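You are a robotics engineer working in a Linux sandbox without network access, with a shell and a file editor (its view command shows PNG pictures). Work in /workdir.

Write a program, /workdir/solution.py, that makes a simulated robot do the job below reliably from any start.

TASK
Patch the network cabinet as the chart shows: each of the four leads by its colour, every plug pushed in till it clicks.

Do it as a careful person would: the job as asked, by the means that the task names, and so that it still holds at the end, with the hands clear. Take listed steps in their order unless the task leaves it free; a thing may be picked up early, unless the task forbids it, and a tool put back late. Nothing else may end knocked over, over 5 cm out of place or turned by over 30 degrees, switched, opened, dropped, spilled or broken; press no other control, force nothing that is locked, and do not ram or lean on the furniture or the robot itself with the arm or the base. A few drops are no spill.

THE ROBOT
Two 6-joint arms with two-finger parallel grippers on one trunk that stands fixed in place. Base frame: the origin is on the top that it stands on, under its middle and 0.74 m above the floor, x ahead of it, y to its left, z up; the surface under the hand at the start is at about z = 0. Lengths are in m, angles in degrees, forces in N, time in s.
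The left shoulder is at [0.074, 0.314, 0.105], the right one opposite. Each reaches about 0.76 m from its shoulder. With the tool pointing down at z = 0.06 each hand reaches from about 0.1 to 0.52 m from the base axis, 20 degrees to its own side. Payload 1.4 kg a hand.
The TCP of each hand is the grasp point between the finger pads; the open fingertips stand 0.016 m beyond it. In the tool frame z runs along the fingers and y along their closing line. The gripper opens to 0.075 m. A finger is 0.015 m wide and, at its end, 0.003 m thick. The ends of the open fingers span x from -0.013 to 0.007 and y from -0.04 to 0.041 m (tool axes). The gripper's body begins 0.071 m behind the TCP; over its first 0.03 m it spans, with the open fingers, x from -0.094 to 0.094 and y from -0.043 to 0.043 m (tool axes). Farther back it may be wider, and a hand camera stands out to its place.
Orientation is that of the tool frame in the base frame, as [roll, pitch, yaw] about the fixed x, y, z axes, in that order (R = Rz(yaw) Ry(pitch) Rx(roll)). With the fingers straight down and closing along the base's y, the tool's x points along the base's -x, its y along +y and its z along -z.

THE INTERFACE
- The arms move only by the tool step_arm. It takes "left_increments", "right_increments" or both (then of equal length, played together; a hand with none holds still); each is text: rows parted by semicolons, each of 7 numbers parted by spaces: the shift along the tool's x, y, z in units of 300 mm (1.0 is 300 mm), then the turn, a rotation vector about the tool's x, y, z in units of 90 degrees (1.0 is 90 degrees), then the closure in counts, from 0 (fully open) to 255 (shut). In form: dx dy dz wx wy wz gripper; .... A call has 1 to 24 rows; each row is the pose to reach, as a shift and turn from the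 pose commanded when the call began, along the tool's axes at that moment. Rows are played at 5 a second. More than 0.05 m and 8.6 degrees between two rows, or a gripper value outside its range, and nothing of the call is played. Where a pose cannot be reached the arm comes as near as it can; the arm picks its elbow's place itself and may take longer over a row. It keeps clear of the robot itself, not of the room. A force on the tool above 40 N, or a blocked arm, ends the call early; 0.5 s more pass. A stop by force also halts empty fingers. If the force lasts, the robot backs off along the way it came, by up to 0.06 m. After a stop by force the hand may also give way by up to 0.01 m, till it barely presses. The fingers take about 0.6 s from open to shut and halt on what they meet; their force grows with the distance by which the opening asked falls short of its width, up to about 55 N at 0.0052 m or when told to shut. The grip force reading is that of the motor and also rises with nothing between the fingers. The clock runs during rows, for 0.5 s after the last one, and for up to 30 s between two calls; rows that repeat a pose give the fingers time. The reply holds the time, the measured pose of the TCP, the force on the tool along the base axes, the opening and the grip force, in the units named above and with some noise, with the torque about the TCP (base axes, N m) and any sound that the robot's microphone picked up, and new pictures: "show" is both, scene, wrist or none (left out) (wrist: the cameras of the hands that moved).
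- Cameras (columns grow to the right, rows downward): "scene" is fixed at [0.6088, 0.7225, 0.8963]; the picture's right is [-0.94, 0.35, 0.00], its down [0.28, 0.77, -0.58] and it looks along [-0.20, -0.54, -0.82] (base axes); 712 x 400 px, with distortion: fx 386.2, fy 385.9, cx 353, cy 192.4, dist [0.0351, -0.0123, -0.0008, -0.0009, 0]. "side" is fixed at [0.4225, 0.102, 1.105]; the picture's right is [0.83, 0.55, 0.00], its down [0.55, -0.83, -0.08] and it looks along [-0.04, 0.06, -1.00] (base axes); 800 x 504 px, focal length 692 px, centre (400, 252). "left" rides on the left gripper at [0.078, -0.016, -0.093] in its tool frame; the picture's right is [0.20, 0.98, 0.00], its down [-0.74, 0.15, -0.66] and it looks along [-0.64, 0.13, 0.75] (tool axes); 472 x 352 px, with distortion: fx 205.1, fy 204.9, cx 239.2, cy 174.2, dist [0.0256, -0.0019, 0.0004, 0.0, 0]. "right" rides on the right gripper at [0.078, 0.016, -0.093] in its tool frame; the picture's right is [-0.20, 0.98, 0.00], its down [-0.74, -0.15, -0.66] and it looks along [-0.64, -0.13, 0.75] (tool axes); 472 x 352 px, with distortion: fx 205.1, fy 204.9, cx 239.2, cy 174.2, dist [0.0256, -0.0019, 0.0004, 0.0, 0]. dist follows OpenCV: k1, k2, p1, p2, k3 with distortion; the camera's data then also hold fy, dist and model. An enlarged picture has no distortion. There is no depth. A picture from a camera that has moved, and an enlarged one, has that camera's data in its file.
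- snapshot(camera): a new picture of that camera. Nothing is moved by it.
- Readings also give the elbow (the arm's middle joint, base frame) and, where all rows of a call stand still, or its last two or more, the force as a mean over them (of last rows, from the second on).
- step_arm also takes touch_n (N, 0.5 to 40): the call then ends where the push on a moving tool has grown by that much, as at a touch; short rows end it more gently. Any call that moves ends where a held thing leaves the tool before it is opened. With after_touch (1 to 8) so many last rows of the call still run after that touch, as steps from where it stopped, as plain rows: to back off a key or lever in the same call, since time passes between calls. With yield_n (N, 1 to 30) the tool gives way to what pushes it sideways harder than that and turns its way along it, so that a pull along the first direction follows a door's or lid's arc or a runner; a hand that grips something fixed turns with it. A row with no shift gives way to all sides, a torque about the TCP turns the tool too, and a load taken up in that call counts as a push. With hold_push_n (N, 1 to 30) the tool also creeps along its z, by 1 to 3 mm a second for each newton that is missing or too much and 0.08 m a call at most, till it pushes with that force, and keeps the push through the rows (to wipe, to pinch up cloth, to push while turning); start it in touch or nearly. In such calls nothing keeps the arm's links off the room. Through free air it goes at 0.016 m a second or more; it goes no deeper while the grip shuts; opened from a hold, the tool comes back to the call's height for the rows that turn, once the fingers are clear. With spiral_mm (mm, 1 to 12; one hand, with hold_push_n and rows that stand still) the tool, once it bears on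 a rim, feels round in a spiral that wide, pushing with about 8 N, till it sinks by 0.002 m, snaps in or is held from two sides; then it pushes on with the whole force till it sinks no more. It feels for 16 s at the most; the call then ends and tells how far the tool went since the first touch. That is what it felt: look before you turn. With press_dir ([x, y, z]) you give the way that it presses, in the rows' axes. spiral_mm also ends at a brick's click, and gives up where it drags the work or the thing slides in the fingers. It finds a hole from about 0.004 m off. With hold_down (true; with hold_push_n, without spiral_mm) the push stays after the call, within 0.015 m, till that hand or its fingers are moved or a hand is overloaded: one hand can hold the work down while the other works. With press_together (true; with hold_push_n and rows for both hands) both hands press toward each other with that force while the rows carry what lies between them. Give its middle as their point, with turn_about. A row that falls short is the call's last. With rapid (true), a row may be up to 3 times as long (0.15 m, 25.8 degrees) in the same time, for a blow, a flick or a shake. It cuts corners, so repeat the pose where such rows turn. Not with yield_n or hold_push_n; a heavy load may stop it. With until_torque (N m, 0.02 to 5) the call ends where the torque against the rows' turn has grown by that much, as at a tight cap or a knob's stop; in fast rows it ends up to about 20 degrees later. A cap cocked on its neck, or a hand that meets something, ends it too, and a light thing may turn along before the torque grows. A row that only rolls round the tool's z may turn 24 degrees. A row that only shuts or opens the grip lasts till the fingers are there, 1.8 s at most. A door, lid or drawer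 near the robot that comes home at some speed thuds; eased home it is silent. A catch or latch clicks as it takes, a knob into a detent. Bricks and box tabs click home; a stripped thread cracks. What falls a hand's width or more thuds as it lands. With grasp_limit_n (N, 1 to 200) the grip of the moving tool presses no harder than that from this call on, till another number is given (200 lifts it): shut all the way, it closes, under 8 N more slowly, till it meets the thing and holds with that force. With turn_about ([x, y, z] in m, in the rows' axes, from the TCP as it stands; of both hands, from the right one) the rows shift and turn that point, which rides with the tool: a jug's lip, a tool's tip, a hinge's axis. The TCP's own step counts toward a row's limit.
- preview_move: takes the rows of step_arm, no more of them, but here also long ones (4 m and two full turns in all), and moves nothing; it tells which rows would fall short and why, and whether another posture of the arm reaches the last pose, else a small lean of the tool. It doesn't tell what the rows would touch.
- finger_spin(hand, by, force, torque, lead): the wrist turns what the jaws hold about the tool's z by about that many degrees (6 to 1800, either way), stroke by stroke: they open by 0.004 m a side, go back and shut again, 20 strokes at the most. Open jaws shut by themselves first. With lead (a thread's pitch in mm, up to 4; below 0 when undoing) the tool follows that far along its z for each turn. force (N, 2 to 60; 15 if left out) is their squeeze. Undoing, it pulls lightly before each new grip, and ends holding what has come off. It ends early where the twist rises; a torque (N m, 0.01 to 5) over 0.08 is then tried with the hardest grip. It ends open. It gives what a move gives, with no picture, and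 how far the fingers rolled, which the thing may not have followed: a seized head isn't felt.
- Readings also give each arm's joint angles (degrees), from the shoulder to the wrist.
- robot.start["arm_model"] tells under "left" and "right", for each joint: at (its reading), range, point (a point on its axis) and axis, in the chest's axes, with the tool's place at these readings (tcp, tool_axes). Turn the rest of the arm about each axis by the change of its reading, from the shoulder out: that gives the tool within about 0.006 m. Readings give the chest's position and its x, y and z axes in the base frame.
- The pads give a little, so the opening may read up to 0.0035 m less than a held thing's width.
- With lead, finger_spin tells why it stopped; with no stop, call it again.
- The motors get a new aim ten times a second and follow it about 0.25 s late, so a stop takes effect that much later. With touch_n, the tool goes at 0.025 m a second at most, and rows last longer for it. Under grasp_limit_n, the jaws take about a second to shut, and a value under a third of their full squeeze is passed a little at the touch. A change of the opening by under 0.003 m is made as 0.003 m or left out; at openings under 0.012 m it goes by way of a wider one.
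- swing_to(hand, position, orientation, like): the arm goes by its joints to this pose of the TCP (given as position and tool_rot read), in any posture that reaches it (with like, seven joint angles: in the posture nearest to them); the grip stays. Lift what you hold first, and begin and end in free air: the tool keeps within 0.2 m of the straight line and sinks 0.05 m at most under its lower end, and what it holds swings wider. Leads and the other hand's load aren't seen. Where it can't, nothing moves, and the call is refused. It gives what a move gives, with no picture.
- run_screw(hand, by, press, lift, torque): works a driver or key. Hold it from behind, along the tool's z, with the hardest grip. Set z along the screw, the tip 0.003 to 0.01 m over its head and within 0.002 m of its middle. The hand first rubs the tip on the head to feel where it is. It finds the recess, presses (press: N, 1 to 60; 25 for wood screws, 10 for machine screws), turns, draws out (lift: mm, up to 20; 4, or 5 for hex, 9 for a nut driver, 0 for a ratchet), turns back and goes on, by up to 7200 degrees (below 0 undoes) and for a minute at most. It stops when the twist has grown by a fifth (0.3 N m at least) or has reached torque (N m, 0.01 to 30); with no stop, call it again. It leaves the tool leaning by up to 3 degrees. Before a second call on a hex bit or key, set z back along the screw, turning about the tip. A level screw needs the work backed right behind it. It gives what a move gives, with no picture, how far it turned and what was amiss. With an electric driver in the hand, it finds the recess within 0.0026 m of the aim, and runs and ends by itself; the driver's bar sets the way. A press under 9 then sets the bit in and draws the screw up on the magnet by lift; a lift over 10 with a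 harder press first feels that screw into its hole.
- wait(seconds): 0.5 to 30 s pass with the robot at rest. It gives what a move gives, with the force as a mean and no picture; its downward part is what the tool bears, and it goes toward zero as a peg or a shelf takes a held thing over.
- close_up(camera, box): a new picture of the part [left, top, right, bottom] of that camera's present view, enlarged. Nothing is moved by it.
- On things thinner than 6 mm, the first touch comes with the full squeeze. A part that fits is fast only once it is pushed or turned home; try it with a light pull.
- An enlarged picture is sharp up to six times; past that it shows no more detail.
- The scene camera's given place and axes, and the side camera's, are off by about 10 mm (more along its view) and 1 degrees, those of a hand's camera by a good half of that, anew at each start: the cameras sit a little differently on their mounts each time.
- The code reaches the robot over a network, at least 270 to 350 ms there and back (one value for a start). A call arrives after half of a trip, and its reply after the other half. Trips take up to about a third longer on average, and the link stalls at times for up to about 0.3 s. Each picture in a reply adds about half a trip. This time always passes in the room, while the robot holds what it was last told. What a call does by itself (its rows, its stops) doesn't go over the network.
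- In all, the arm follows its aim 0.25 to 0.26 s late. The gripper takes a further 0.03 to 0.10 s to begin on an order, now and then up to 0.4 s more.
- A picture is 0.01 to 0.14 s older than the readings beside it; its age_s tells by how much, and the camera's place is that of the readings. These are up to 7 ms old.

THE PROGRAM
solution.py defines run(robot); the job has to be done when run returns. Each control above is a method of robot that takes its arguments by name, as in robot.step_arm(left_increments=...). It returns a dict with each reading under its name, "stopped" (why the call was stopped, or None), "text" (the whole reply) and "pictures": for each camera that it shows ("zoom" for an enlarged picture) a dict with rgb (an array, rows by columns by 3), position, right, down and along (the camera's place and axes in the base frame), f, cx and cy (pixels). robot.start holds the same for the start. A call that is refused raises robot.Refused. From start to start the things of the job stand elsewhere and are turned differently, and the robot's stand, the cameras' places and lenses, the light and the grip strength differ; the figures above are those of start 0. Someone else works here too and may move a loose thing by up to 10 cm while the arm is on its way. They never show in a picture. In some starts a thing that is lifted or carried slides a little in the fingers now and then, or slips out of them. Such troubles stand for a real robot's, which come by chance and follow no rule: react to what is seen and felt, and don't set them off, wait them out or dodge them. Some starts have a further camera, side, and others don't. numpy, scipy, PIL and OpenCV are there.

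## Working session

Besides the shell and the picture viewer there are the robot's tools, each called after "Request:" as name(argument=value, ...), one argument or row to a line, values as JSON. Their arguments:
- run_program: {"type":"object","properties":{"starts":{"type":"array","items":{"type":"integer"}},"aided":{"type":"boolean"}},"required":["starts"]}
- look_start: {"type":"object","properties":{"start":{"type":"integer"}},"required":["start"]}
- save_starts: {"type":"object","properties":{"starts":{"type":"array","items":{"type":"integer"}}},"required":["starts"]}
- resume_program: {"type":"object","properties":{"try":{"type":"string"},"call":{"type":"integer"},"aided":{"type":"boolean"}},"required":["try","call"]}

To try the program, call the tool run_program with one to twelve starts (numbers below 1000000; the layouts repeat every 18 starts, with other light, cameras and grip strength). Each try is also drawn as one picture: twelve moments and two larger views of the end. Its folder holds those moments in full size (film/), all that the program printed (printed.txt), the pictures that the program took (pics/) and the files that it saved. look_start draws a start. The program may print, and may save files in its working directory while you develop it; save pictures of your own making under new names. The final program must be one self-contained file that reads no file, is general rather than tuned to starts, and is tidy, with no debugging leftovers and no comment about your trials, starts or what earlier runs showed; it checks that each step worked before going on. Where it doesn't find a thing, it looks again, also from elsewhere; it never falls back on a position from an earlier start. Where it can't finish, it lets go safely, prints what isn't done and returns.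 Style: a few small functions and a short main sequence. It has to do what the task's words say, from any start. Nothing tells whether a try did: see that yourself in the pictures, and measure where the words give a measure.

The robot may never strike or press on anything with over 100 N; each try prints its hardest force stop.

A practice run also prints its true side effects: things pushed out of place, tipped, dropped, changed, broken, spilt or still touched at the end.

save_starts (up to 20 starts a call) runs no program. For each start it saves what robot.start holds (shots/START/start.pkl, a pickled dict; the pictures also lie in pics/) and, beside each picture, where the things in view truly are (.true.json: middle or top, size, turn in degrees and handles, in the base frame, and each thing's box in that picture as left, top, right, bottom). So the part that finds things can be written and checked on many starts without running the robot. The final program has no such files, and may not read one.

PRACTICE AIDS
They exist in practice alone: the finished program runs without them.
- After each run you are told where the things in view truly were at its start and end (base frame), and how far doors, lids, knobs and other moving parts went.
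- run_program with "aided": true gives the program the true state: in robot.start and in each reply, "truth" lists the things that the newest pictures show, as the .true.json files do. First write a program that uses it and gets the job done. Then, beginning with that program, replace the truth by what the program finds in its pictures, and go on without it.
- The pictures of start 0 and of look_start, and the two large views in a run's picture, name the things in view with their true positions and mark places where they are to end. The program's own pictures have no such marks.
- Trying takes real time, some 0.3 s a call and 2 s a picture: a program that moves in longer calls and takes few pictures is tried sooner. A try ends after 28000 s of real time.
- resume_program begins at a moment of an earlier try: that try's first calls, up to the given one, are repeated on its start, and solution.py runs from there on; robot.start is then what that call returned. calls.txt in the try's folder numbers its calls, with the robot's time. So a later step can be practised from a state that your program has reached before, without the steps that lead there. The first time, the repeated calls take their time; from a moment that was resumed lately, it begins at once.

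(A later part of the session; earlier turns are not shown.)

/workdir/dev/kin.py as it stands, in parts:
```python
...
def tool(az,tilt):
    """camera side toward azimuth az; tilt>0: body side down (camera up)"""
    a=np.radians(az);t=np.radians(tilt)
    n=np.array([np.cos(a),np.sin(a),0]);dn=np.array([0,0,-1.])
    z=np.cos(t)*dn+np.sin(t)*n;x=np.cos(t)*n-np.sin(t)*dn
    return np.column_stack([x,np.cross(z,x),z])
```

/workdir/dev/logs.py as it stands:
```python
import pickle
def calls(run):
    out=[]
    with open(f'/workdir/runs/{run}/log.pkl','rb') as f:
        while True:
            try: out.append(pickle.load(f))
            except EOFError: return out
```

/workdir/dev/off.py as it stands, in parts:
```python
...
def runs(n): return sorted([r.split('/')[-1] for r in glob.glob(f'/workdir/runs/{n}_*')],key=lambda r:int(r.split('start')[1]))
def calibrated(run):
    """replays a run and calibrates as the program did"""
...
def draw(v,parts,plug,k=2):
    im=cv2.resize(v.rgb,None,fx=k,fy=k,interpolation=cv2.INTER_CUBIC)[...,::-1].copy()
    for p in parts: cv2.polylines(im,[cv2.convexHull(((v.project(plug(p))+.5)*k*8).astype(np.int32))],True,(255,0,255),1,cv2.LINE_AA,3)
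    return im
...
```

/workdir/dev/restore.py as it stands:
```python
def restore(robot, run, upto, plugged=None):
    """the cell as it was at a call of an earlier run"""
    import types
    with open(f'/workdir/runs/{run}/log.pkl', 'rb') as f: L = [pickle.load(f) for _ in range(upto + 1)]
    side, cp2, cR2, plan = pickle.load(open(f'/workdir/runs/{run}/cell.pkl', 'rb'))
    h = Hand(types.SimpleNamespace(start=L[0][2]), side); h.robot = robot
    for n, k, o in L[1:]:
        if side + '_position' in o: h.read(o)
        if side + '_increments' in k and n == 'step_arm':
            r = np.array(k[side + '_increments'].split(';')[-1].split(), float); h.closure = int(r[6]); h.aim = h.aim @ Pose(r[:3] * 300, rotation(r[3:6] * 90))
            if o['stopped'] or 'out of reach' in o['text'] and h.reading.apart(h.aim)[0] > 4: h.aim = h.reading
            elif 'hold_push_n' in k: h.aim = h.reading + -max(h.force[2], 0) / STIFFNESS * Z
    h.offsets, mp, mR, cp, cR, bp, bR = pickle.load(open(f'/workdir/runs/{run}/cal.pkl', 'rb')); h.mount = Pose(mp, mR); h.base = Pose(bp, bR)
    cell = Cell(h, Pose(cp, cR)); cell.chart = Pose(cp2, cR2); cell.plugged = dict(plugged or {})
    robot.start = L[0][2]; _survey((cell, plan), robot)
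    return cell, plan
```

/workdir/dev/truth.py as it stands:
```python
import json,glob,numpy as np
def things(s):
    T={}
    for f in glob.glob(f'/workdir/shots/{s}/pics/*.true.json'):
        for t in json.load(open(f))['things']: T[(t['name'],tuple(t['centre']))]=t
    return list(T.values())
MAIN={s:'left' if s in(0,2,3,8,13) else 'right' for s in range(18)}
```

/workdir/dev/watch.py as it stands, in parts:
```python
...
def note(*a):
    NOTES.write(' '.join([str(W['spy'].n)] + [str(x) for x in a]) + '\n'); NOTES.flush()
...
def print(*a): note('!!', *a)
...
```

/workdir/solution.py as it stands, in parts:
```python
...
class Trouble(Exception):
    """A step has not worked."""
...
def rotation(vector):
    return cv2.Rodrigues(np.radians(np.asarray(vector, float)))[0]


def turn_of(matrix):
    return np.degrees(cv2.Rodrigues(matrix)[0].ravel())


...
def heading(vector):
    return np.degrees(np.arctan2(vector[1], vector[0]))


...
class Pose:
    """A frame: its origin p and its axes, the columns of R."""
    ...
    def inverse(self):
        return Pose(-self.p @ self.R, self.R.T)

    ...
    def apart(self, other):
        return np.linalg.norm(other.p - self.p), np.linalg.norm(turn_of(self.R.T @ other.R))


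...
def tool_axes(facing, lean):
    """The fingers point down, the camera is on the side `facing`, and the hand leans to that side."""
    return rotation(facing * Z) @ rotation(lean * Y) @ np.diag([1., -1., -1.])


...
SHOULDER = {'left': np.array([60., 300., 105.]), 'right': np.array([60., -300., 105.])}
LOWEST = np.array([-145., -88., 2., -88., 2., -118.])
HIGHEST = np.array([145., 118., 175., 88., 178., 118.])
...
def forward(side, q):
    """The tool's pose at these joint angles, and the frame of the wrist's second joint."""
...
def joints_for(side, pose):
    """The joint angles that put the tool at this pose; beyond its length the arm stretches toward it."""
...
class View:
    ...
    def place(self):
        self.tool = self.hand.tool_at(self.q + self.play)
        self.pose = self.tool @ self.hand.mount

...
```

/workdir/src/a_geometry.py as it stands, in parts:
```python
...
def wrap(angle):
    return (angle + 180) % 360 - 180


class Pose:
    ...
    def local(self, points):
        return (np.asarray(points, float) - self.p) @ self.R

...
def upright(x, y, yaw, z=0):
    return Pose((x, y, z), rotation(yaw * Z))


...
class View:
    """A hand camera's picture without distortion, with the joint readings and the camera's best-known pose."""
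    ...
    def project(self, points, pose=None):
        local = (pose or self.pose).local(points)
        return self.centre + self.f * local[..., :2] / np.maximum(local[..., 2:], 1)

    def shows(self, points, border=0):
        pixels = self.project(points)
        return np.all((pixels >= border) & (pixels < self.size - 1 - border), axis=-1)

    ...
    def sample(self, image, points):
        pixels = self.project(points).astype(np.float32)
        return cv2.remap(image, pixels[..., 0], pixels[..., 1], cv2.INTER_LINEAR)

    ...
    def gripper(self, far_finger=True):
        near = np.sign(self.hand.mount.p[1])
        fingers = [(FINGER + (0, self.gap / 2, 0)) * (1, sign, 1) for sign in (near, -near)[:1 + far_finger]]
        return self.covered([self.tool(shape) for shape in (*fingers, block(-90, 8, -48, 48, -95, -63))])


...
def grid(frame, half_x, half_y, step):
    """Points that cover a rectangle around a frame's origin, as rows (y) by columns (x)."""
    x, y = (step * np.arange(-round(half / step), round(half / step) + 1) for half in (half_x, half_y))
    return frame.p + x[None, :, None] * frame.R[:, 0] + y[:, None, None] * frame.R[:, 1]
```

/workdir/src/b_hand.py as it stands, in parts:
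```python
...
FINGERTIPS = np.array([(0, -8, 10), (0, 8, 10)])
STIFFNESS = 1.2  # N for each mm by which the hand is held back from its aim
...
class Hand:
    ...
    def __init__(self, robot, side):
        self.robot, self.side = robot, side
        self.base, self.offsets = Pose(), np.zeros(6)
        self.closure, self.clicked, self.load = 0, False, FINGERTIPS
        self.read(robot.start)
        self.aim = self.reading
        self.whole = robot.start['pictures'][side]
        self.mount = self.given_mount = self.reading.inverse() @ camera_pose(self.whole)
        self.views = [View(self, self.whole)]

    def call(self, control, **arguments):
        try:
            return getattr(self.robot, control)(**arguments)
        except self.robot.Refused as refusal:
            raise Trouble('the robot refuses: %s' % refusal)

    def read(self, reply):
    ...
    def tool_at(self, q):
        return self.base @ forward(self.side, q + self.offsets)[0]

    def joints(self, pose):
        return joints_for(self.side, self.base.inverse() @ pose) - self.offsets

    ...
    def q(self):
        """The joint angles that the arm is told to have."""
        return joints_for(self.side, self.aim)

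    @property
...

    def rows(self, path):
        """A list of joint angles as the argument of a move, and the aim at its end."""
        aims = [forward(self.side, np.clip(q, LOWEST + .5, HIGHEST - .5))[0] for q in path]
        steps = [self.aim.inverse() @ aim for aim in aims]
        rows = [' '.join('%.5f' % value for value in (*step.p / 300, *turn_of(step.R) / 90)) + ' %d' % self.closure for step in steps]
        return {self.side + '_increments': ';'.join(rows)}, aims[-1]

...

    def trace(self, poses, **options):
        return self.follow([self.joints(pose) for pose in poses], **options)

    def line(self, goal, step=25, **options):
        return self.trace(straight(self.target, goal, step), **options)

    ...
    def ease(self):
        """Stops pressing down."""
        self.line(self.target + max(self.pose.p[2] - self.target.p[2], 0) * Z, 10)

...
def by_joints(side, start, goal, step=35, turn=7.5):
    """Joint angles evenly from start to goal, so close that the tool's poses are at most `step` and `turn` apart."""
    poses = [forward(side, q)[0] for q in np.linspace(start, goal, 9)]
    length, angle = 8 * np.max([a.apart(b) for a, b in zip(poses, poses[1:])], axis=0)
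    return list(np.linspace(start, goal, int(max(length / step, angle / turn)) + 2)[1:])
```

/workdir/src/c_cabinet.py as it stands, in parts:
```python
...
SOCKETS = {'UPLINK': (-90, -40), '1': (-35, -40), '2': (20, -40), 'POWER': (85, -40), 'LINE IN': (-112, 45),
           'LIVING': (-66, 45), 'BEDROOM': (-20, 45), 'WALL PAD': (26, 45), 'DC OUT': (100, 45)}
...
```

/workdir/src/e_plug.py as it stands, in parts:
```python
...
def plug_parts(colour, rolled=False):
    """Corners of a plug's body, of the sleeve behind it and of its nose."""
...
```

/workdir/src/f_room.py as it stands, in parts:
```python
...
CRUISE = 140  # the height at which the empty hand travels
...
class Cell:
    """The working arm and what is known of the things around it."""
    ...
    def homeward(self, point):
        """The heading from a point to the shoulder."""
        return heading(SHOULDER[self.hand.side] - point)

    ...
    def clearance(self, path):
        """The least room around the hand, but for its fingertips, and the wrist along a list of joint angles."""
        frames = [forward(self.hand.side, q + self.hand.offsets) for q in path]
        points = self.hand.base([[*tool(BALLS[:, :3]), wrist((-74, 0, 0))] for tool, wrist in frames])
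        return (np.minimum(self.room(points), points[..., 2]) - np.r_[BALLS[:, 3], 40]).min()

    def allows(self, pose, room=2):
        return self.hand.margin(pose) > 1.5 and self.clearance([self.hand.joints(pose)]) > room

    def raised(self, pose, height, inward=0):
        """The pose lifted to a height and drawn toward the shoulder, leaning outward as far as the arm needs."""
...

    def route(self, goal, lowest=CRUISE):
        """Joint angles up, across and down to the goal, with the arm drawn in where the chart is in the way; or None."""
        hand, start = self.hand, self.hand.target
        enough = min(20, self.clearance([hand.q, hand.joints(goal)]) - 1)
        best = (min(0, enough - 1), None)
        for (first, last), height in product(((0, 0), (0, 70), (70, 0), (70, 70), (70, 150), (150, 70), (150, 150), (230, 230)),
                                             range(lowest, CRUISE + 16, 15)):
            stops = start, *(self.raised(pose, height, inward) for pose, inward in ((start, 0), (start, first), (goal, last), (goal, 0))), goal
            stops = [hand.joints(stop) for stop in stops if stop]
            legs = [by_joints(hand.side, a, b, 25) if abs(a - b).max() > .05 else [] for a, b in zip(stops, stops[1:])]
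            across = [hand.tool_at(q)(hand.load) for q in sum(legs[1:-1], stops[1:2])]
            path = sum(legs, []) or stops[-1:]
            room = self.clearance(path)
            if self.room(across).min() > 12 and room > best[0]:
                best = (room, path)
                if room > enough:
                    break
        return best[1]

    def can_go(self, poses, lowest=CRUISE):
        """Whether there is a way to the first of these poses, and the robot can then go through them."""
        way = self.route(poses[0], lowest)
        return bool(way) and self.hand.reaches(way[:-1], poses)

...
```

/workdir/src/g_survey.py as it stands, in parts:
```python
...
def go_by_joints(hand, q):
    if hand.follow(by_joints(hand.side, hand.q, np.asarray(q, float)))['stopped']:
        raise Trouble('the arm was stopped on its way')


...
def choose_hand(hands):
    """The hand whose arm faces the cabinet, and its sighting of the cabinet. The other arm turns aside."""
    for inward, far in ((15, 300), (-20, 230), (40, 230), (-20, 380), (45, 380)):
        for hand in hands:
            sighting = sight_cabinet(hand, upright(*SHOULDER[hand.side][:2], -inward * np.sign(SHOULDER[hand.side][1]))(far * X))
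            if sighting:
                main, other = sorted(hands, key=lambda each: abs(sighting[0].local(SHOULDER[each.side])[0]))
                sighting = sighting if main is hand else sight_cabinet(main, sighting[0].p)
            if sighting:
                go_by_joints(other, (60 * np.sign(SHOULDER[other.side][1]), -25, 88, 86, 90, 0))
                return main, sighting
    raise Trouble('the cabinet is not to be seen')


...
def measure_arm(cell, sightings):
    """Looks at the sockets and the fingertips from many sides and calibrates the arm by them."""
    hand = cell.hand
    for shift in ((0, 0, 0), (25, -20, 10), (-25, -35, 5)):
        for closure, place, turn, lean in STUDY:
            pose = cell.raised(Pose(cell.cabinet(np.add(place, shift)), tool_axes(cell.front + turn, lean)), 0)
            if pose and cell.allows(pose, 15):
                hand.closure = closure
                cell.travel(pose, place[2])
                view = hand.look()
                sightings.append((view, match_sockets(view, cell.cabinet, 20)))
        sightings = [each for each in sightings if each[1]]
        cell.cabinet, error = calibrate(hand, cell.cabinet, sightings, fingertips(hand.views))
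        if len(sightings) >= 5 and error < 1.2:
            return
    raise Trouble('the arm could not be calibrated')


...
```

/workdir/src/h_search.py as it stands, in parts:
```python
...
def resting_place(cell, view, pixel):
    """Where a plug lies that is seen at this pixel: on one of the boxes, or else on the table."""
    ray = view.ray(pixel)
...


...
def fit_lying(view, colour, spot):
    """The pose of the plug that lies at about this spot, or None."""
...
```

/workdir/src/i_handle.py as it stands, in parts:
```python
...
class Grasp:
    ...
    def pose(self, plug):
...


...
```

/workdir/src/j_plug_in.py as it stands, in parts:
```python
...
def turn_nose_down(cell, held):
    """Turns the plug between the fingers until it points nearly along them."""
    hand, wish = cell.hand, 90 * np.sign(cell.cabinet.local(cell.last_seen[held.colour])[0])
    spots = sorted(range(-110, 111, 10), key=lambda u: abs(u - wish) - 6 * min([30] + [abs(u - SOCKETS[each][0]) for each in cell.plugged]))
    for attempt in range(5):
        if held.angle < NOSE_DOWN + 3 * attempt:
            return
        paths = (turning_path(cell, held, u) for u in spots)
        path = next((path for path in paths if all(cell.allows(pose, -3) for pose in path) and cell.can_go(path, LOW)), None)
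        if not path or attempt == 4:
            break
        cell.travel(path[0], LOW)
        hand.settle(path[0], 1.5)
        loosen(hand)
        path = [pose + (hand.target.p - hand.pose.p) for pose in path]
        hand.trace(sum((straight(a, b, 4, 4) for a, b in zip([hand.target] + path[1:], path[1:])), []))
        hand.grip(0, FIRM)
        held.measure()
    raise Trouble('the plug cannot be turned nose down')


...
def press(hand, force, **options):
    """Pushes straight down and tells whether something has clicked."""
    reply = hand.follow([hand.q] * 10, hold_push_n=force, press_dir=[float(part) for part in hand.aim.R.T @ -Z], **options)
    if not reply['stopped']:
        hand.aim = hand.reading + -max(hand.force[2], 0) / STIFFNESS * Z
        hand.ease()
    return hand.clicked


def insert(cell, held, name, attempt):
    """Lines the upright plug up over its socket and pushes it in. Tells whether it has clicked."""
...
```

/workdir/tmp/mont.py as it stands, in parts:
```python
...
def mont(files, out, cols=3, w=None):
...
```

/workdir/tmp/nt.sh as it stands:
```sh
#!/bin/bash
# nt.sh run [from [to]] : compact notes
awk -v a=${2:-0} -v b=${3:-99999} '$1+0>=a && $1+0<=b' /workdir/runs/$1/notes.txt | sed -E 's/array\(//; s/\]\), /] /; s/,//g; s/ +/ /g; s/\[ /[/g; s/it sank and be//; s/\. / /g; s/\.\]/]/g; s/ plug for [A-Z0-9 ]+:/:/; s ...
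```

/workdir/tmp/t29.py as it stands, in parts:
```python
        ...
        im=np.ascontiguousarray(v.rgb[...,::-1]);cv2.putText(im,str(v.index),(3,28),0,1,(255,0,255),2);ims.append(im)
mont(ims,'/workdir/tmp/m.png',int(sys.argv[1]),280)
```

```bash
cd /workdir && cat tmp/t28.py; cat tmp/lg.py; ls shots | head -50 | tr '\n' ' '; nproc
```

```text
exec(open('/workdir/dev/off.py').read())
from truth import things,MAIN
import time
class R:
    Refused=KeyError
    def preview_move(s,**k): return {'text':''}
def mock(s):
    r=R();r.start=pickle.load(open(f'/workdir/shots/{s}/start.pkl','rb'));h=Hand(r,MAIN[s]);T=things(s)
    g=lambda n:[upright(t['centre'][0]*1e3,t['centre'][1]*1e3,t['yaw']) for t in T if t['name']==n]
    cell=Cell(h,g('network cabinet')[0]);cell.chart=g('patch chart')[0]@Pose((0,-74,0));h.aim=h.reading=h.tool_at(lookout(h,cell.cabinet.p,CRUISE))
    return cell,{c:[p@upright(0,0,-90,6) for p in g(c+' plug')] for c in COLOURS}
if __name__=='__main__':
  for s in range(18):
    cell,P=mock(s);t=time.time();out=[]
    for c in COLOURS:
        for p in P[c]:
            g=best_grasp(cell,p);out.append(c[0]+('%d'%g.cost if g else '-')+('(r%d)'%np.hypot(*p.p[:2]) if np.hypot(*p.p[:2])<135 else ''))
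    t1=time.time()-t
    g=[];t=time.time()
    for u,az in((-168,-45),(-165,0),(-162,0),(-175,-90),(-170,-70),(168,140),(165,20)):
        x=best_grasp(cell,cell.cabinet@upright(u,0,-90+az,6));g.append('%d'%x.cost if x else '-')
    print(s,*out,'%.1fs | wall'%t1,*g,'%.1fs'%(time.time()-t))
exec(open('/workdir/dev/off.py').read())
run,a,b=sys.argv[1],int(sys.argv[2]),int(sys.argv[3]);L,h,V,cab,T=calibrated(run);side=h.side;h.read(L[0][2]);aim=h.reading
for i,(n,k,o) in list(enumerate(L))[:b]:
    if side+'_position' in o: h.read(o)
    if n=='preview_move' and i>=a and 'short' in o['text']: print(i,'preview',o['text'][22:150])
    if side+'_increments' in k and n=='step_arm':
        r=np.array(k[side+'_increments'].split(';')[-1].split(),float);aim=aim@Pose(r[:3]*300,rotation(r[3:6]*90));h.aim=aim;tg=h.target;oor='out of reach' in o['text']
        if o['stopped'] or oor and h.reading.apart(aim)[0]>4: aim=h.reading
        elif 'hold_push_n' in k: aim=h.reading+-max(h.force[2],0)/1.2*Z
        if i>=a: print(i,*[f'{a[:5]}={b}' for a,b in k.items() if 'incr' not in a and a!='press_dir'],'cmd',cab.local(tg(PINCH)),'is',cab.local(h.pose(PINCH)),'lean %.0f'%np.degrees(np.arcsin((cab.R.T@h.pose.R[:,2])[1])),'F',(h.force@T.R).round(),'%.1f/%.0f'%(h.gap,h.squeeze),o.get('heard') or '',(o.get('stopped') or '').split('): ')[-1][:30],o['text'].split('far as the arm can: ')[1].split('\n')[0][:110] if oor else '')
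0 1 10 11 12 13 14 15 16 17 2 3 4 5 6 7 8 9 2
```

```bash
cd /workdir && grep -n "def colour_map" -B3 -A22 src/*.py | cut -d- -f3- | cut -c1-170; grep -n "^def \|^[A-Z_]* = " src/d_calibrate.py src/g_survey.py | cut -c1-150; ls src; python3 - <<'E'
import sys;sys.path[:0]=['/workdir/dev']
from logs import calls
L=calls('025_start13')
n=0
for i,(nm,k,o) in enumerate(L):
    if nm=='step_arm' and 'out of reach' in o.get('text',''):
        n+=1
        if n in (1,8): print(i,o['text'][:700],'\n')
print(n,len(L))
E
```

```text
    return BOARD(np.asarray(points, float) * (1.3, 1.3, 0) + (0, 129, 0))


src/d_calibrate.py:72:def colour_map(view, colour):
    """How much each pixel is of a lead's colour, from 0 to 1."""
    red, green, blue = np.moveaxis(balanced(view), -1, 0)
    top = np.maximum(np.maximum(red, green), blue)
    if colour == 'black':
        return np.clip((.37 - top - np.maximum(blue - red - .04, 0)) / .14, 0, 1)
    lead = {'yellow': np.minimum(red, green) - blue - 2 * np.maximum(abs(red - green) - .2 * top, 0),
            'green': 1.4 * (green - np.maximum(red, blue)), 'red': red - 1.3 * np.maximum(green, blue) + .15 * top}[colour]
    return np.clip((lead / (top + .15) - .15) / .22, 0, 1)


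def find_chart(views, cabinet):
    """The chart's frame, from the blue and the dark field of its drawing, and how well they fit."""
    spots = grid(Pose(), 150, 96, 12).reshape(-1, 3)
    weights = np.array([inside(spots, SWITCH) - .7 * ~inside(spots, SWITCH, 4), .6 * inside(spots, SUPPLY) - .3 * (
        inside(spots, SUPPLY, 16) & ~inside(spots, SUPPLY, 4))])
    maps = []
    for view in views:
        free = ~view.gripper() & ~view.covered([cabinet(block(*TRAY, 0, FACE))])
        blue, dark = blueness(balanced(view)), np.clip(2.1 - 4 * balanced(view).max(axis=2), 0, 1)
        maps.append([cv2.GaussianBlur(each * free, (0, 0), 1.5) for each in (blue, dark * (1 - blue))])

    def best_of(places):
src/d_calibrate.py:3:def fingertip(views, point):
src/d_calibrate.py:17:def fingertips(views):
src/d_calibrate.py:24:def calibrate(hand, cabinet, sightings, tips=()):
src/d_calibrate.py:51:def correct(view, cabinet, sockets):
src/d_calibrate.py:63:COLOURS = ('yellow', 'green', 'red', 'black')
src/d_calibrate.py:64:BOARD = Pose(R=rotation(62 * X))  # the chart's face; the chart's frame is at the middle of its lower edge
src/d_calibrate.py:67:def on_chart(points):
src/d_calibrate.py:72:def colour_map(view, colour):
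src/d_calibrate.py:83:def find_chart(views, cabinet):
src/d_calibrate.py:104:def read_chart(views, chart):
src/g_survey.py:5:STUDY = ((0, (0, -70, 150), 0, 10), (0, (-110, -60, 130), -45, 15), (0, (-120, 0, 120), -85, 5), (0, (0, -10, 130), 0, 35),
src/g_survey.py:10:def go_by_joints(hand, q):
src/g_survey.py:15:def lookout(hand, point, lowest=0):
src/g_survey.py:26:def draw_in(hand):
src/g_survey.py:34:def sight_cabinet(hand, point):
src/g_survey.py:48:def choose_hand(hands):
src/g_survey.py:62:def study_chart(cell):
src/g_survey.py:75:def measure_arm(cell, sightings):
src/g_survey.py:93:def survey(robot):
a_geometry.py
b_hand.py
c_cabinet.py
d_calibrate.py
e_plug.py
f_room.py
g_survey.py
h_search.py
i_handle.py
j_plug_in.py
y_main.py
201 time: 363.3
left_position: [0.089, 0.1687, 0.085]
left_tool_rot: [175.3, 2.6, 87.7]
left_contact_force: [-0.1, -0.8, 0.6]
left_ft_torque: [-0.1, -0.05, 0.04]
left_finger_gap: 0.0135
left_grip_force: 55.4
left_joint angles: [85.2, -24.1, 0.0, 132.3, 68.6, 94.4, -7.1]
left_elbow: [0.053, 0.3871, 0.346]
left hand out of reach, approached as far as the arm can: row 15 (row 15: the arm would meet the robot's body; short by 0.009 m and 8.0 degrees)
right_position: [0.152, -0.4623, 0.2793]
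right_tool_rot: [180.0, 31.1, 119.7]
right_contact_force: [-0.1, -0.5, 0.1]
right_ft_torque: [0.01, 0.03, -0.03]
right_finger_gap: 0.0
right_grip_force: 42.2
right_joint angles: [-60.6, -25.0, 0.0, 88.3, 85.6, 89 

650 time: 1062.1
left_position: [0.1095, -0.1253, 0.1902]
left_tool_rot: [-177.5, 18.8, 97.8]
left_contact_force: [-0.8, 5.4, -3.1]
left_ft_torque: [-0.05, -0.03, 0.03]
left_finger_gap: 0.0281
left_grip_force: 0.0
left_joint angles: [82.4, 32.8, 0.0, 46.4, 82.0, 87.6, 0.2]
left_elbow: [0.0811, 0.1391, 0.3269]
left hand out of reach, approached as far as the arm can: row 1 (row 1: the arm would meet the other arm; short by 0.009 m and 0.0 degrees)
right_position: [0.152, -0.4623, 0.2794]
right_tool_rot: [180.0, 31.1, 119.7]
right_contact_force: [-1.1, -0.2, -0.3]
right_ft_torque: [0.02, -0.01, 0.0]
right_finger_gap: 0.0
right_grip_force: 42.6
right_joint angles: [-60.6, -25.0, 0.0, 88.3, 85.6, 89 

20 669
```

```bash
cd /workdir && mkdir -p bak/src_027 && cp src/*.py bak/src_027/ && python3 - <<'E'
import re
p='src/b_hand.py';s=open(p).read()
s=s.replace("""        self.closure, self.clicked, self.load = 0, False, FINGERTIPS
""","""        self.closure, self.clicked, self.load = 0, False, FINGERTIPS
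        self.sag, self.adrift = 0 * Z, False  # how far the hand hangs below its aim; whether a stop has made the aim unsure
""")
s=s.replace('''        """The joint angles that the arm is told to have."""
        return joints_for(self.side, self.aim)
''','''        """The joint angles that the arm is meant to have."""
        return joints_for(self.side, self.aim + -self.sag)
''')
a=s.index("    def rows(self, path):");b=s.index("    def trace(self")
s=s[:a]+'''    def aim_for(self, q):
        q = joints_for(self.side, forward(self.side, q)[0] + self.sag)
        return forward(self.side, np.clip(q, LOWEST + .5, HIGHEST - .5))[0]

    def rows(self, path):
        """A list of joint angles as the argument of a move."""
        steps = [self.aim.inverse() @ self.aim_for(q) for q in path]
        rows = [' '.join('%.5f' % value for value in (*step.p / 300, *turn_of(step.R) / 90)) + ' %d' % self.closure for step in steps]
        return {self.side + '_increments': ';'.join(rows)}

    def follow(self, path, **options):
        """Plays a list of joint angles, one a row, and tells whether the move has run to its end."""
        for first in range(0, len(path), 24):
            part = [self.q] + path[first:first + 24]
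            reply = self.read(self.call('step_arm', **self.rows(part[1:]), **options))
            short = re.search(r'as far as the arm can: row (\\d+)', reply['text'])
            if reply['stopped'] or short:
                self.aim, self.adrift = self.reading, True
                if short:
                    self.swing(part[int(short[1]) - 1])
                    raise Trouble('the arm would meet the robot itself')
                return False
            self.aim = self.aim_for(part[-1])
        return True

    def swing(self, q):
        """Goes to joint angles close by with a move that does not build on the last aim."""
        aim = self.aim_for(q)
        angles = heading(aim.R[2, [2, 1]]), -np.degrees(np.arcsin(aim.R[2, 0])), heading(aim.R[:, 0])
        self.read(self.call('swing_to', hand=self.side, position=(aim.p / 1000).tolist(),
                            orientation=np.array(angles).tolist(), like=np.insert(q, 2, 0).tolist()))
        self.aim, self.adrift = aim, False

    def reaches(self, path):
        """Whether the arm could go through a list of joint angles without meeting the robot itself."""
        count = len(path) // 24 + 1
        return not any('short: row' in self.call('preview_move', **self.rows(path[first::count]))['text'] for first in range(count))

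'''+s[b:]
open(p,'w').write(s)

p='src/f_room.py';s=open(p).read()
a=s.index("    def route(self, goal")
s=s[:a]+'''    def routes(self, goal, lowest):
        """Lists of joint angles up, across and down to the goal; in the later ones the arm is drawn in, or has less room."""
        hand, start, narrow = self.hand, self.hand.target, []
        enough = min(20, self.clearance([hand.q, hand.joints(goal)]) - 1)
        for first, last in ((0, 0), (0, 70), (70, 0), (70, 70), (70, 150), (150, 70), (150, 150), (230, 230)):
            for height in range(lowest, CRUISE + 16, 15):
                stops = start, *(self.raised(pose, height, inward) for pose, inward in ((start, 0), (start, first), (goal, last), (goal, 0))), goal
                stops = [hand.joints(stop) for stop in stops if stop]
                legs = [by_joints(hand.side, a, b, 25) if abs(a - b).max() > .05 else [] for a, b in zip(stops, stops[1:])]
                if self.room([hand.tool_at(q)(hand.load) for q in sum(legs[1:-1], stops[1:2])]).min() > 12:
                    path = sum(legs, []) or stops[-1:]
                    room = self.clearance(path)
                    if room > enough:
                        yield path
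                        break
                    narrow += [(room, path)] * bool(room > min(0, enough - 1))
        yield from (path for _, path in sorted(narrow, key=lambda each: -each[0])[:2])

    def route(self, poses, lowest=CRUISE):
        """A way to the first of these poses from which the arm can go on through the others, or None."""
        then = [self.hand.joints(pose) for pose in poses[1:]]
        return next((way for way in islice(self.routes(poses[0], lowest), 5) if self.hand.reaches(way + then)), None)

    def travel(self, goal, lowest=CRUISE):
        hand = self.hand
        if hand.adrift:
            hand.swing(hand.joints(hand.pose + 5 * Z))
        way = self.route([goal], lowest)
        if not way:
            raise Trouble('the way is blocked')
        if not hand.follow(way) or hand.pose.apart(goal)[0] > 25:
            raise Trouble('the arm was stopped on its way')
        hand.sag = np.clip(hand.aim.p[2] - hand.reading.p[2], 0, 12) * Z
'''
open(p,'w').write(s)
p='src/g_survey.py';s=open(p).read()
s=s.replace("""    if hand.follow(by_joints(hand.side, hand.q, np.asarray(q, float)))['stopped']:""","""    if not hand.follow(by_joints(hand.side, hand.q, np.asarray(q, float))):""")
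s=s.replace("(60 * np.sign(SHOULDER[other.side][1]), -25, 88, 86, 90, 0)","(60 * np.sign(SHOULDER[other.side][1]), 5, 80, 86, 90, 0)")
s=s.replace("if pose and cell.allows(pose, 15):","if pose and cell.allows(pose, 15) and cell.route([pose], place[2]):")
open(p,'w').write(s)
p='src/h_search.py';s=open(p).read()
s=s.replace("if pose and cell.allows(pose, 15):","if pose and cell.allows(pose, 15) and cell.route([pose]):")
open(p,'w').write(s)
for p in ('src/i_handle.py','src/j_plug_in.py'):
    s=open(p).read().replace('cell.can_go(','cell.route(')
    s=s.replace("""    reply = hand.follow([hand.q] * 10, hold_push_n=force, press_dir=[float(part) for part in hand.aim.R.T @ -Z], **options)
    if not reply['stopped']:
        hand.aim = hand.reading + -max(hand.force[2], 0) / STIFFNESS * Z
        hand.ease()
""","""    if hand.follow([hand.q] * 10, hold_push_n=force, press_dir=(hand.aim.R.T @ -Z).tolist(), **options):
        hand.aim, hand.adrift = hand.reading + (hand.sag - max(hand.force[2], 0) / STIFFNESS * Z), True
    hand.ease()
""")
    open(p,'w').write(s)
E
cat > dev/x6.py <<'E'
def _run(robot):
    cell, plan = restore(robot, '025_start5', 55); h = cell.hand
    def say(t): note(t, 'aim-reading', h.aim.p - h.reading.p, turn_of(h.aim.R @ h.reading.R.T), 'sag', h.sag[2].round(1), 't', W['spy'].last.get('time'))
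    say('start'); h.swing(h.q); say('swing'); note(W['spy'].last['text'][:60].replace('\n', ' '), [k for k in W['spy'].last if 'left' not in k and 'right' not in k])
    p0 = h.target
    h.aim = h.aim @ Pose((3, 0, 0), rotation((2, 2, 0))); h.adrift = True
    cell.travel(p0 + 30 * Z, 50); say('travel')
    h.line(p0 + -5 * Z); say('down')
    h.line(h.target + -40 * Z, 5, touch_n=8); say('touch'); h.ease(); say('ease'); h.line(h.target + 20 * Z, 10); say('up')
    cell.travel(p0 + 30 * Z, 50); say('travel')
    goal = cell.raised(Pose((60, -30, 140), tool_axes(cell.homeward(np.array([60, -30, 140])), 0)), 0)
    note('route to pole', cell.route([goal]) is not None)
    cell.travel(Pose((200, -60, 100), goal.R), 100); say('travel')
    try: h.line(Pose((60, -30, 100), goal.R), 10)
    except Trouble as t: note('!!', t)
    say('after short')
    cell.travel(p0 + 30 * Z, 100); say('travel')
E
sed -i "s/if o\['stopped'\] or 'out of reach' in o\['text'\] and h.reading.apart(h.aim)\[0\] > 4: h.aim = h.reading/if o['stopped'] or 'out of reach' in o['text']: h.aim = h.reading/; s/^    h.offsets, mp/    h.adrift = True\n    h.offsets, mp/" dev/restore.py
python3 - <<'E'
p='/workdir/dev/restore.py';s=open(p).read()
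s=s.replace("        if side + '_increments' in k and n == 'step_arm':","""        if n == 'swing_to' and k['hand'] == side: a = k['orientation']; h.aim = Pose(np.array(k['position']) * 1e3, rotation(a[2] * Z) @ rotation(a[1] * Y) @ rotation(a[0] * X))
        if side + '_increments' in k and n == 'step_arm':""")
open(p,'w').write(s)
E
dev/mk.sh dev/hook.py dev/watch.py dev/restore.py dev/x6.py; python3 -c "import ast;ast.parse(open('solution.py').read())"; grep -c . solution.py; python3 - <<'E'
import sys;sys.path[:0]=['/workdir/dev']
from logs import calls
L=calls('025_start13')
print({o['text'][:150] for n,k,o in L if n=='preview_move' and 'short: row' not in o['text']}.pop())
print({o['text'][:350] for n,k,o in L if n=='preview_move' and 'short: row' in o['text']}.pop())
E
```

```text
1130
every row is in reach
left hand would fall short: row 19, 20 (row 19: the arm would meet the robot's body; short by 0.012 m and 0.0 degrees; no clear posture reaches the last pose from here)
```

Request:
resume_program(
  try="025_start5",
  call=55,
  aided=true,
)

```text
start 5: the program ran to its end; ended at 105 s after 17 calls; force stops 0; side effects: net green lead b is still touched; picture: runs/028_start5/film.png
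truly, at the start (base frame, m): yellow lead middle [0.208, -0.05, 0.003]; yellow plug middle [0.165, -0.152, 0.006], turned -34.0 degrees; green lead middle [0.163, 0.137, 0.003]; green plug middle [0.126, 0.033, 0.006], turned -8.0 degrees; green plug middle [0.17, 0.026, 0.006], turned -8.0 degrees; red lead middle [0.68, -0.257, 0.003]; red plug middle [0.589, -0.312, 0.006], turned -54.0 degrees; red plug middle [0.615, -0.348, 0.006], turned -54.0 degrees; black lead middle [0.532, -0.394, 0.003]; black plug middle [0.425, -0.424, 0.006], turned -45.0 degrees; black plug middle [0.456, -0.455, 0.006], turned -45.0 degrees; network cabinet middle [0.44, -0.16, 0.021], turned -61.0 degrees; patch chart middle [0.684, -0.021, 0.133], turned -46.0 degrees
truly, at the end (base frame, m): yellow lead middle [0.208, -0.05, 0.003]; yellow plug middle [0.129, -0.127, 0.006], turned -34.0 degrees; yellow plug middle [0.165, -0.152, 0.006], turned -34.0 degrees; green lead middle [0.113, 0.103, 0.017]; green plug middle [0.063, -0.024, 0.006], turned -13.0 degrees; green plug middle [0.168, 0.028, 0.058], turned -7.0 degrees; red lead middle [0.68, -0.257, 0.003]; red plug middle [0.589, -0.312, 0.006], turned -54.0 degrees; red plug middle [0.615, -0.348, 0.006], turned -54.0 degrees; black lead middle [0.532, -0.394, 0.003]; black plug middle [0.425, -0.424, 0.006], turned -45.0 degrees; black plug middle [0.456, -0.455, 0.006], turned -45.0 degrees; network cabinet middle [0.44, -0.16, 0.021], turned -61.0 degrees
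```

```bash
cd /workdir && cut -c1-200 runs/028_start5/notes.txt
```

```text
0 survey right 
0 start aim-reading [ 0.5 -0.1  3.2] [ 0.1 -0.2 -0. ] sag 0.0 t 83.3
1 swing aim-reading [ 0.7 -0.2  1.7] [ 0.1 -0.2 -0. ] sag 0.0 t 84.5
1 time: 84.5 left_position: [0.1529, 0.4601, 0.2808] left_tool ['stopped', 'text', 'time', 'chest position', 'chest axes', 'truth', 'pictures']
4 travel aim-reading [ 0.5 -0.7  2.1] [ 0.1 -0.2 -0. ] sag 2.1 t 87.1
5 down aim-reading [ 0.8  1.3 -1.4] [-0.  -0.2 -0. ] sag 2.1 t 88.3
6 touch aim-reading [0. 0. 0.] [0. 0. 0.] sag 2.1 t 90.5
7 ease aim-reading [ 0.  -1.2  1. ] [-0.1  0.  -0.1] sag 2.1 t 91.6
8 up aim-reading [-0.1 -1.5  3. ] [ 0.1 -0.  -0.1] sag 2.1 t 93.0
11 travel aim-reading [0.2 0.1 2.3] [ 0.2 -0.2 -0. ] sag 2.3 t 95.6
12 route to pole True
14 travel aim-reading [ 1.2 -0.2  0.9] [ 0.4 -0.2  0.3] sag 0.9 t 98.5
15 after short aim-reading [ 0.1 -0.8 -0.4] [ 0.1 -0.1 -0.3] sag 0.9 t 102.3
17 travel aim-reading [ 0.3 -0.9 -1. ] [ 0.1 -0.1  0.4] sag 0.0 t 105.1
```

```bash
cd /workdir && python3 - <<'E'
import sys;sys.path[:0]=['/workdir/dev']
from logs import calls
L=calls('028_start5')
for i in (12,14,15):
    n,k,o=L[i];print(i,n,o.get('right_position'),o.get('right_tool_rot'),o.get('right_contact_force'),[l for l in o['text'].split('\n') if 'reach' in l or 'stop' in l])
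L=calls('025_start13')
print([(o['left_position'],o['left_tool_rot']) for n,k,o in L if n=='step_arm' and 'robot\'s body' in o['text']][:6])
E
```

```text
12 preview_move None None None ['every row is in reach']
14 step_arm [0.2022, -0.0554, 0.1073] [-179.4, 0.7, -91.0] [1.4, 2.6, 0.2] []
15 step_arm [0.061, -0.0235, 0.1077] [-179.8, 1.4, -90.4] [0.2, -4.2, -1.3] []
[([0.089, 0.1687, 0.085], [175.3, 2.6, 87.7]), ([0.0183, 0.1702, 0.0869], [164.4, 2.5, 62.2])]
```

```bash
cd /workdir && for r in 025_start1 025_start2 025_start5 025_start13; do echo $r; grep -n "black" runs/$r/notes.txt | cut -c1-100 | head -8; done; tmp/nt.sh 025_start5 | tail -22
```

```text
025_start1
92:605 black DC OUT
93:650 !! black plug for DC OUT: the plug cannot be reached
95:653 black DC OUT
96:751 !! black plug for DC OUT: the plug cannot be reached
98:754 black DC OUT
99:798 !! black plug for DC OUT: the plug cannot be reached
101:801 black POWER
102:896 !! black plug for POWER: the plug cannot be reached
025_start2
80:685 black DC OUT
81:702 !! black plug for DC OUT: the plug is no longer where it was
83:705 black DC OUT
85:724 !! black plug for DC OUT: the fingers do not get down to the plug
87:727 black DC OUT
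90:762 !! black plug for DC OUT: the plug does not sit well in the fingers
93:770 black POWER
94:773 !! black plug for POWER: the arm does not get where it is sent
025_start5
137:851 black DC OUT
138:869 !! black plug for DC OUT: the plug is no longer where it was
140:872 black DC OUT
141:886 !! black plug for DC OUT: the plug is no longer where it was
143:889 black DC OUT
145:909 !! black plug for DC OUT: the fingers do not get down to the plug
147:912 black POWER
148:929 !! black plug for POWER: the plug is no longer where it was
025_start13
71:647 black DC OUT
72:647 !! black plug for DC OUT: the way is blocked
74:650 black DC OUT
75:650 !! black plug for DC OUT: the way is blocked
77:653 black DC OUT
78:653 !! black plug for DC OUT: the way is blocked
80:656 black POWER
81:656 !! black plug for POWER: the way is blocked
851 black DC OUT
869 !! black: the plug is no longer where it was
872 => failed t=1536
872 black DC OUT
886 !! black: the plug is no longer where it was
889 => failed t=1557
889 black DC OUT
904 grasp [228 -130 -1] az 18 cost 0 | true [227 -137 6] 90 20
909 !! black: the fingers do not get down to the plug
912 => failed t=1583
912 black POWER
929 !! black: the plug is no longer where it was
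932 => failed t=1606
932 black POWER
945 !! black: the plug is no longer where it was
948 => failed t=1625
948 black POWER
963 grasp [229 -131 -2] az 17 cost 0 | true [227 -137 6] 90 19
970 !! black: the plug does not sit well in the fingers
976 laid [240 -150 26]
976 => failed t=1661
977 !! not done: ['LINE IN' 'UPLINK' 'WALL PAD' '2' 'DC OUT' 'POWER']
```

```bash
cd /workdir && cat > tmp/t30.py <<'E'
exec(open('/workdir/dev/off.py').read())
ims=[]
for run,idx in (('025_start5',(862,903,969)),('025_start2',(698,719,752)),('025_start1',(640,700))):
    L,h,V,cab,T=calibrated(run)
    for i in idx:
        v=[v for v in V if v.index<=i and v.f>400][-1]
        im=np.ascontiguousarray(v.rgb[...,::-1]);cv2.putText(im,'%d f%d'%(v.index,v.f),(3,28),0,1,(255,0,255),2);ims.append(im)
mont(ims,'/workdir/tmp/m.png',4,380)
E
python3 tmp/t30.py
```

```text
(no output)
```

View /workdir/tmp/m.png

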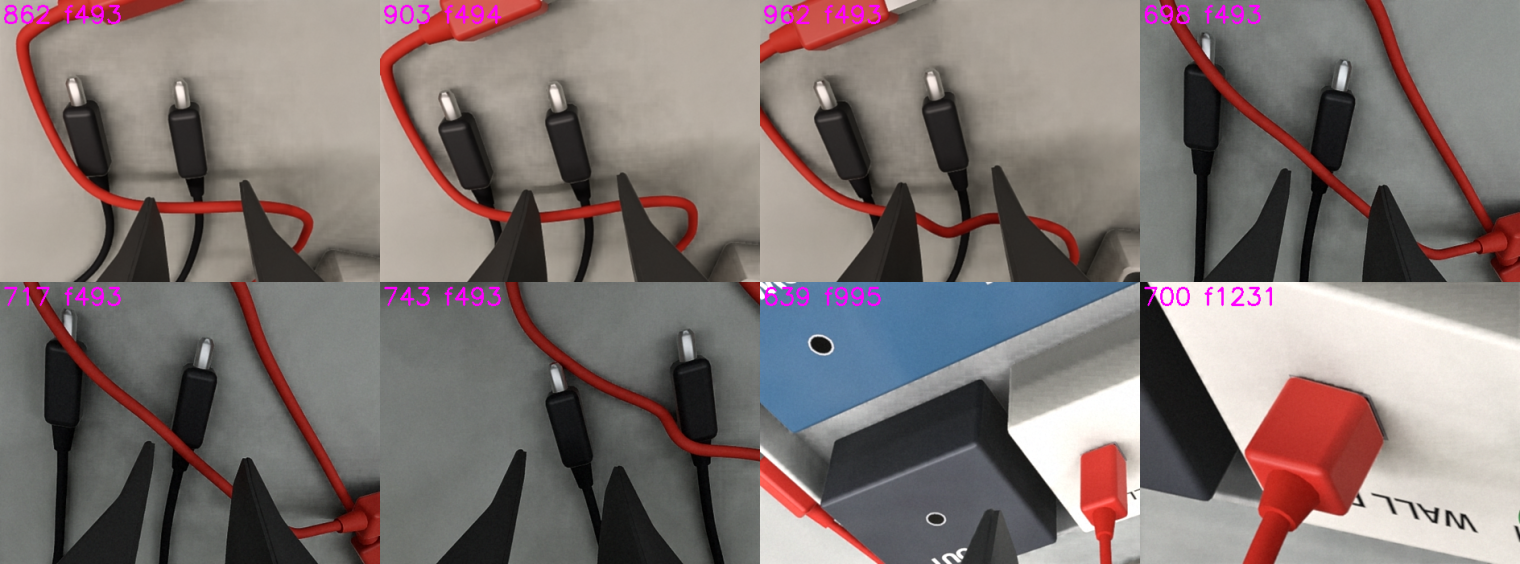

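```bash
cd /workdir && cat > tmp/t31.py <<'E'
exec(open('/workdir/dev/off.py').read())
L,h,V,cab,T=calibrated('025_start5')
print([t for t in L[0][2]['truth'] if t['name'] in('black plug','red plug')][::2])
ims=[]
for run,i in (('025_start5',862),('025_start2',743)):
    L,h,V,cab,T=calibrated(run);v=[v for v in V if v.index<=i and v.f>400][-1]
    ts=[t for t in v.truth if t['name']=='black plug']
    for t in ts:
        P=cab@T.inverse()@upright(t['centre'][0]*1e3,t['centre'][1]*1e3,t['yaw']-90,6)
        for z in (11,):
            g=grid(P+(z-6)*Z,40,16,.2);im=v.sample(v.rgb,g)[...,::-1].copy();im=(255*(im/255)**.5).astype(np.uint8)
            for x in range(-30,31,10): cv2.line(im,(int((x+40)*5),0),(int((x+40)*5),8),(255,0,255))
            ims.append(im)
        print(cab.local(P.p),P.local(v.pose.p))
mont(ims,'/workdir/tmp/m.png',2,401)
E
python3 tmp/t31.py
```

```text
[{'name': 'red plug', 'centre': [0.589, -0.312, 0.006], 'size': [0.014, 0.012, 0.051], 'yaw': -54.0, 'tilt': 90, 'foot_top_z': [0.0, 0.012]}, {'name': 'black plug', 'centre': [0.425, -0.424, 0.006], 'size': [0.012, 0.012, 0.048], 'yaw': -45.0, 'tilt': 90, 'foot_top_z': [0.0, 0.012]}]
[ 226.9 -137.2    6. ] [ 66.  -12.6 144.8]
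[ 264.4 -129.4    6. ] [ 63.9 -46.1 144.8]
[ 298.8 -153.4    6. ] [ 47.6  22.4 143.8]
[ 341.3 -164.1    6. ] [ 46.3 -20.6 143.8]
```

View /workdir/tmp/m.png

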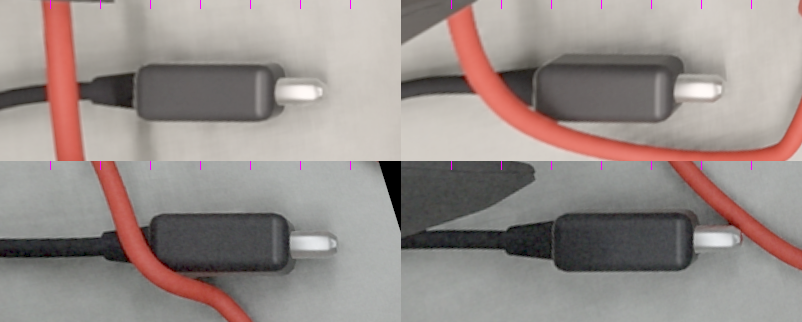

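```bash
cd /workdir && cat > tmp/ds.py <<'E'
"""data set of zoomed views with the true lying plugs in them"""
exec(open('/workdir/dev/off.py').read())
import os,re as _re
def build(run):
    L,h,V,cab,T=calibrated(run);M=cab@T.inverse();out=[];last={}
    side,cp2,cR2,plan=pickle.load(open(f'/workdir/runs/{run}/cell.pkl','rb'))
    for v in V:
        if v.f<400 or not v.truth or not v.gap>16: continue
        P=[];plugged={}
        for t in v.truth:
            if not t['name'].endswith(' plug'): continue
            c=t['name'].split()[0];p=M(np.array(t['centre'])*1e3);l=cab.local(p)
            if t['tilt']<20 and l[2]>40:
                for n in SOCKETS:
                    if np.linalg.norm(l[:2]-SOCKETS[n])<4: plugged[n]=c
                continue
            P.append((c,p,t['yaw']-90+heading(M.R[:,0]),t['tilt'],t['foot_top_z']))
        out.append(dict(run=run,i=v.index,rgb=v.rgb,f=v.f,centre=v.centre,gap=v.gap,pose=(v.pose.p,v.pose.R),tool=(v.tool.p,v.tool.R),mount=h.mount.p,side=side,cab=(cab.p,cab.R),chart=(cp2,cR2),plugs=P,plugged=plugged))
    return out
def load(run):
    f=f'/workdir/tmp/ds_{run}.pkl'
    if not os.path.exists(f): pickle.dump(build(run),open(f,'wb'))
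    return pickle.load(open(f,'rb'))
def view_of(d):
    v=View.__new__(View);v.rgb,v.f,v.centre,v.gap=d['rgb'],d['f'],d['centre'],d['gap'];v.size=np.array(v.rgb.shape[1::-1]);v.pose,v.tool=Pose(*d['pose']),Pose(*d['tool'])
    v.hand=types.SimpleNamespace(mount=Pose(d['mount']),side=d['side']);cell=Cell(v.hand,Pose(*d['cab']));cell.chart=Pose(*d['chart']);cell.plugged=d['plugged']
    return v,cell
def cases(rs):
    """(d, colour, true plug) without repeats"""
    seen=[]
    for r in rs:
        for d in load(r):
            v,cell=view_of(d);g=v.gripper()
            for c,p,yaw,tilt,ft in d['plugs']:
                if v.shows(p,34*v.f/v.pose.local(p)[2]) and not g[tuple(v.project(p).astype(int)[::-1])] and p[2]<60:
                    key=np.r_[p,(v.pose.p)/8]
                    if all(np.abs(key-k).max()>2.5 or k2!=r for k,k2 in seen): seen.append((key,r));yield d,c,p,yaw,tilt
RS=runs('024')+runs('025')
if __name__=='__main__':
    import collections
    print(collections.Counter((d['run'],c) for d,c,*_ in cases(RS)))
E
time python3 tmp/ds.py 2>&1 | tail -3 | sed "s/[(')]//g; s/_start/_/g"
```

```text
    if v.showsp,34*v.f/v.pose.localp[2] and not g[tuplev.projectp.astypeint[::-1]] and p[2]<60:
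                                                    ~^^^^^^^^^^^^^^^^^^^^^^^^^^^^^^^^^^^^^^^
IndexError: index -383963 is out of bounds for axis 0 with size 351
real	0m2.178s
user	0m2.297s
sys	0m0.880s
```

```bash
cd /workdir && sed -i 's/if v.shows(p,34/if v.pose.local(p)[2]>50 and v.shows(p,34/' tmp/ds.py && time python3 tmp/ds.py 2>&1 | tail -3 | sed "s/[(')]//g; s/_start/_/g"
cat > tmp/t32.py <<'E'
exec(open('/workdir/tmp/ds.py').read())
import time
rng=np.random.default_rng(0);bad=[];n=0;t0=time.time();E=[]
for d,c,p,yaw,tilt in cases(RS):
    v,cell=view_of(d);n+=1
    spot=resting_place(cell,v,v.project(p+rng.normal(0,3,3)*(1,1,0)))
    f=fit_lying(v,c,spot)
    if f:
        e=f.local(p)-(1.5*(c!='black'),0,0);a=wrap(heading(f.R[:,0])-yaw);a2=min(abs(a),abs(abs(a)-90)+3);E.append([*e,a2])
    if not f or np.linalg.norm(e[:2])>7 or a2>12: bad.append((d,c,p,f,'none' if not f else '%s %d'%(e.round().astype(int),a)))
print(n,len(bad),'time',(time.time()-t0)/n,np.median(np.abs(E),0))
ims=[]
for d,c,p,f,t in bad[::max(1,len(bad)//24)][:24]:
    v,cell=view_of(d);im=draw(v,plug_parts(c),f,1) if f else v.rgb[...,::-1].copy();r=int(42*v.f/v.pose.local(p)[2]);im=cv2.getRectSubPix(im,(2*r,2*r),tuple(map(float,v.project(p))));im=cv2.resize(im,(190,190),interpolation=cv2.INTER_AREA)
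    cv2.putText(im,t,(2,14),0,.5,(255,0,255),1);cv2.putText(im,'%s %d z%d'%(d['run'][2:].replace('_start',':'),d['i'],p[2]),(2,185),0,.45,(255,0,0),1);ims.append(im)
mont(ims,'/workdir/tmp/m.png',8,190)
E
python3 tmp/t32.py
```

```text
Counter{025_5, yellow: 19, 025_5, red: 18, 025_2, red: 17, 025_1, red: 11, 025_1, yellow: 9, 025_2, yellow: 9, 025_1, green: 8, 025_2, black: 8, 025_5, black: 7, 025_13, red: 7, 025_13, green: 4, 025_2, green: 3, 025_5, green: 3, 025_13, yellow: 3}
Counter({('025_start5', 'yellow'): 19, ('025_start5', 'red'): 18, ('025_start2', 'red'): 17, ('025_start1', 'red'): 11, ('025_start1', 'yellow'): 9, ('025_start2', 'yellow'): 9, ('025_start1', 'green'): 8, ('025_start2', 'black'): 8, ('025_start5', 'black'): 7, ('025_start13', 'red'): 7, ('025_start13', 'green'): 4, ('025_start2', 'green'): 3, ('025_start5', 'green'): 3, ('025_start13', 'yellow'): 3})
126 61 time 0.9056045800920517 [1.5 1.8 2.2 2.6]
real	0m1.822s
user	0m2.137s
sys	0m0.554s
```

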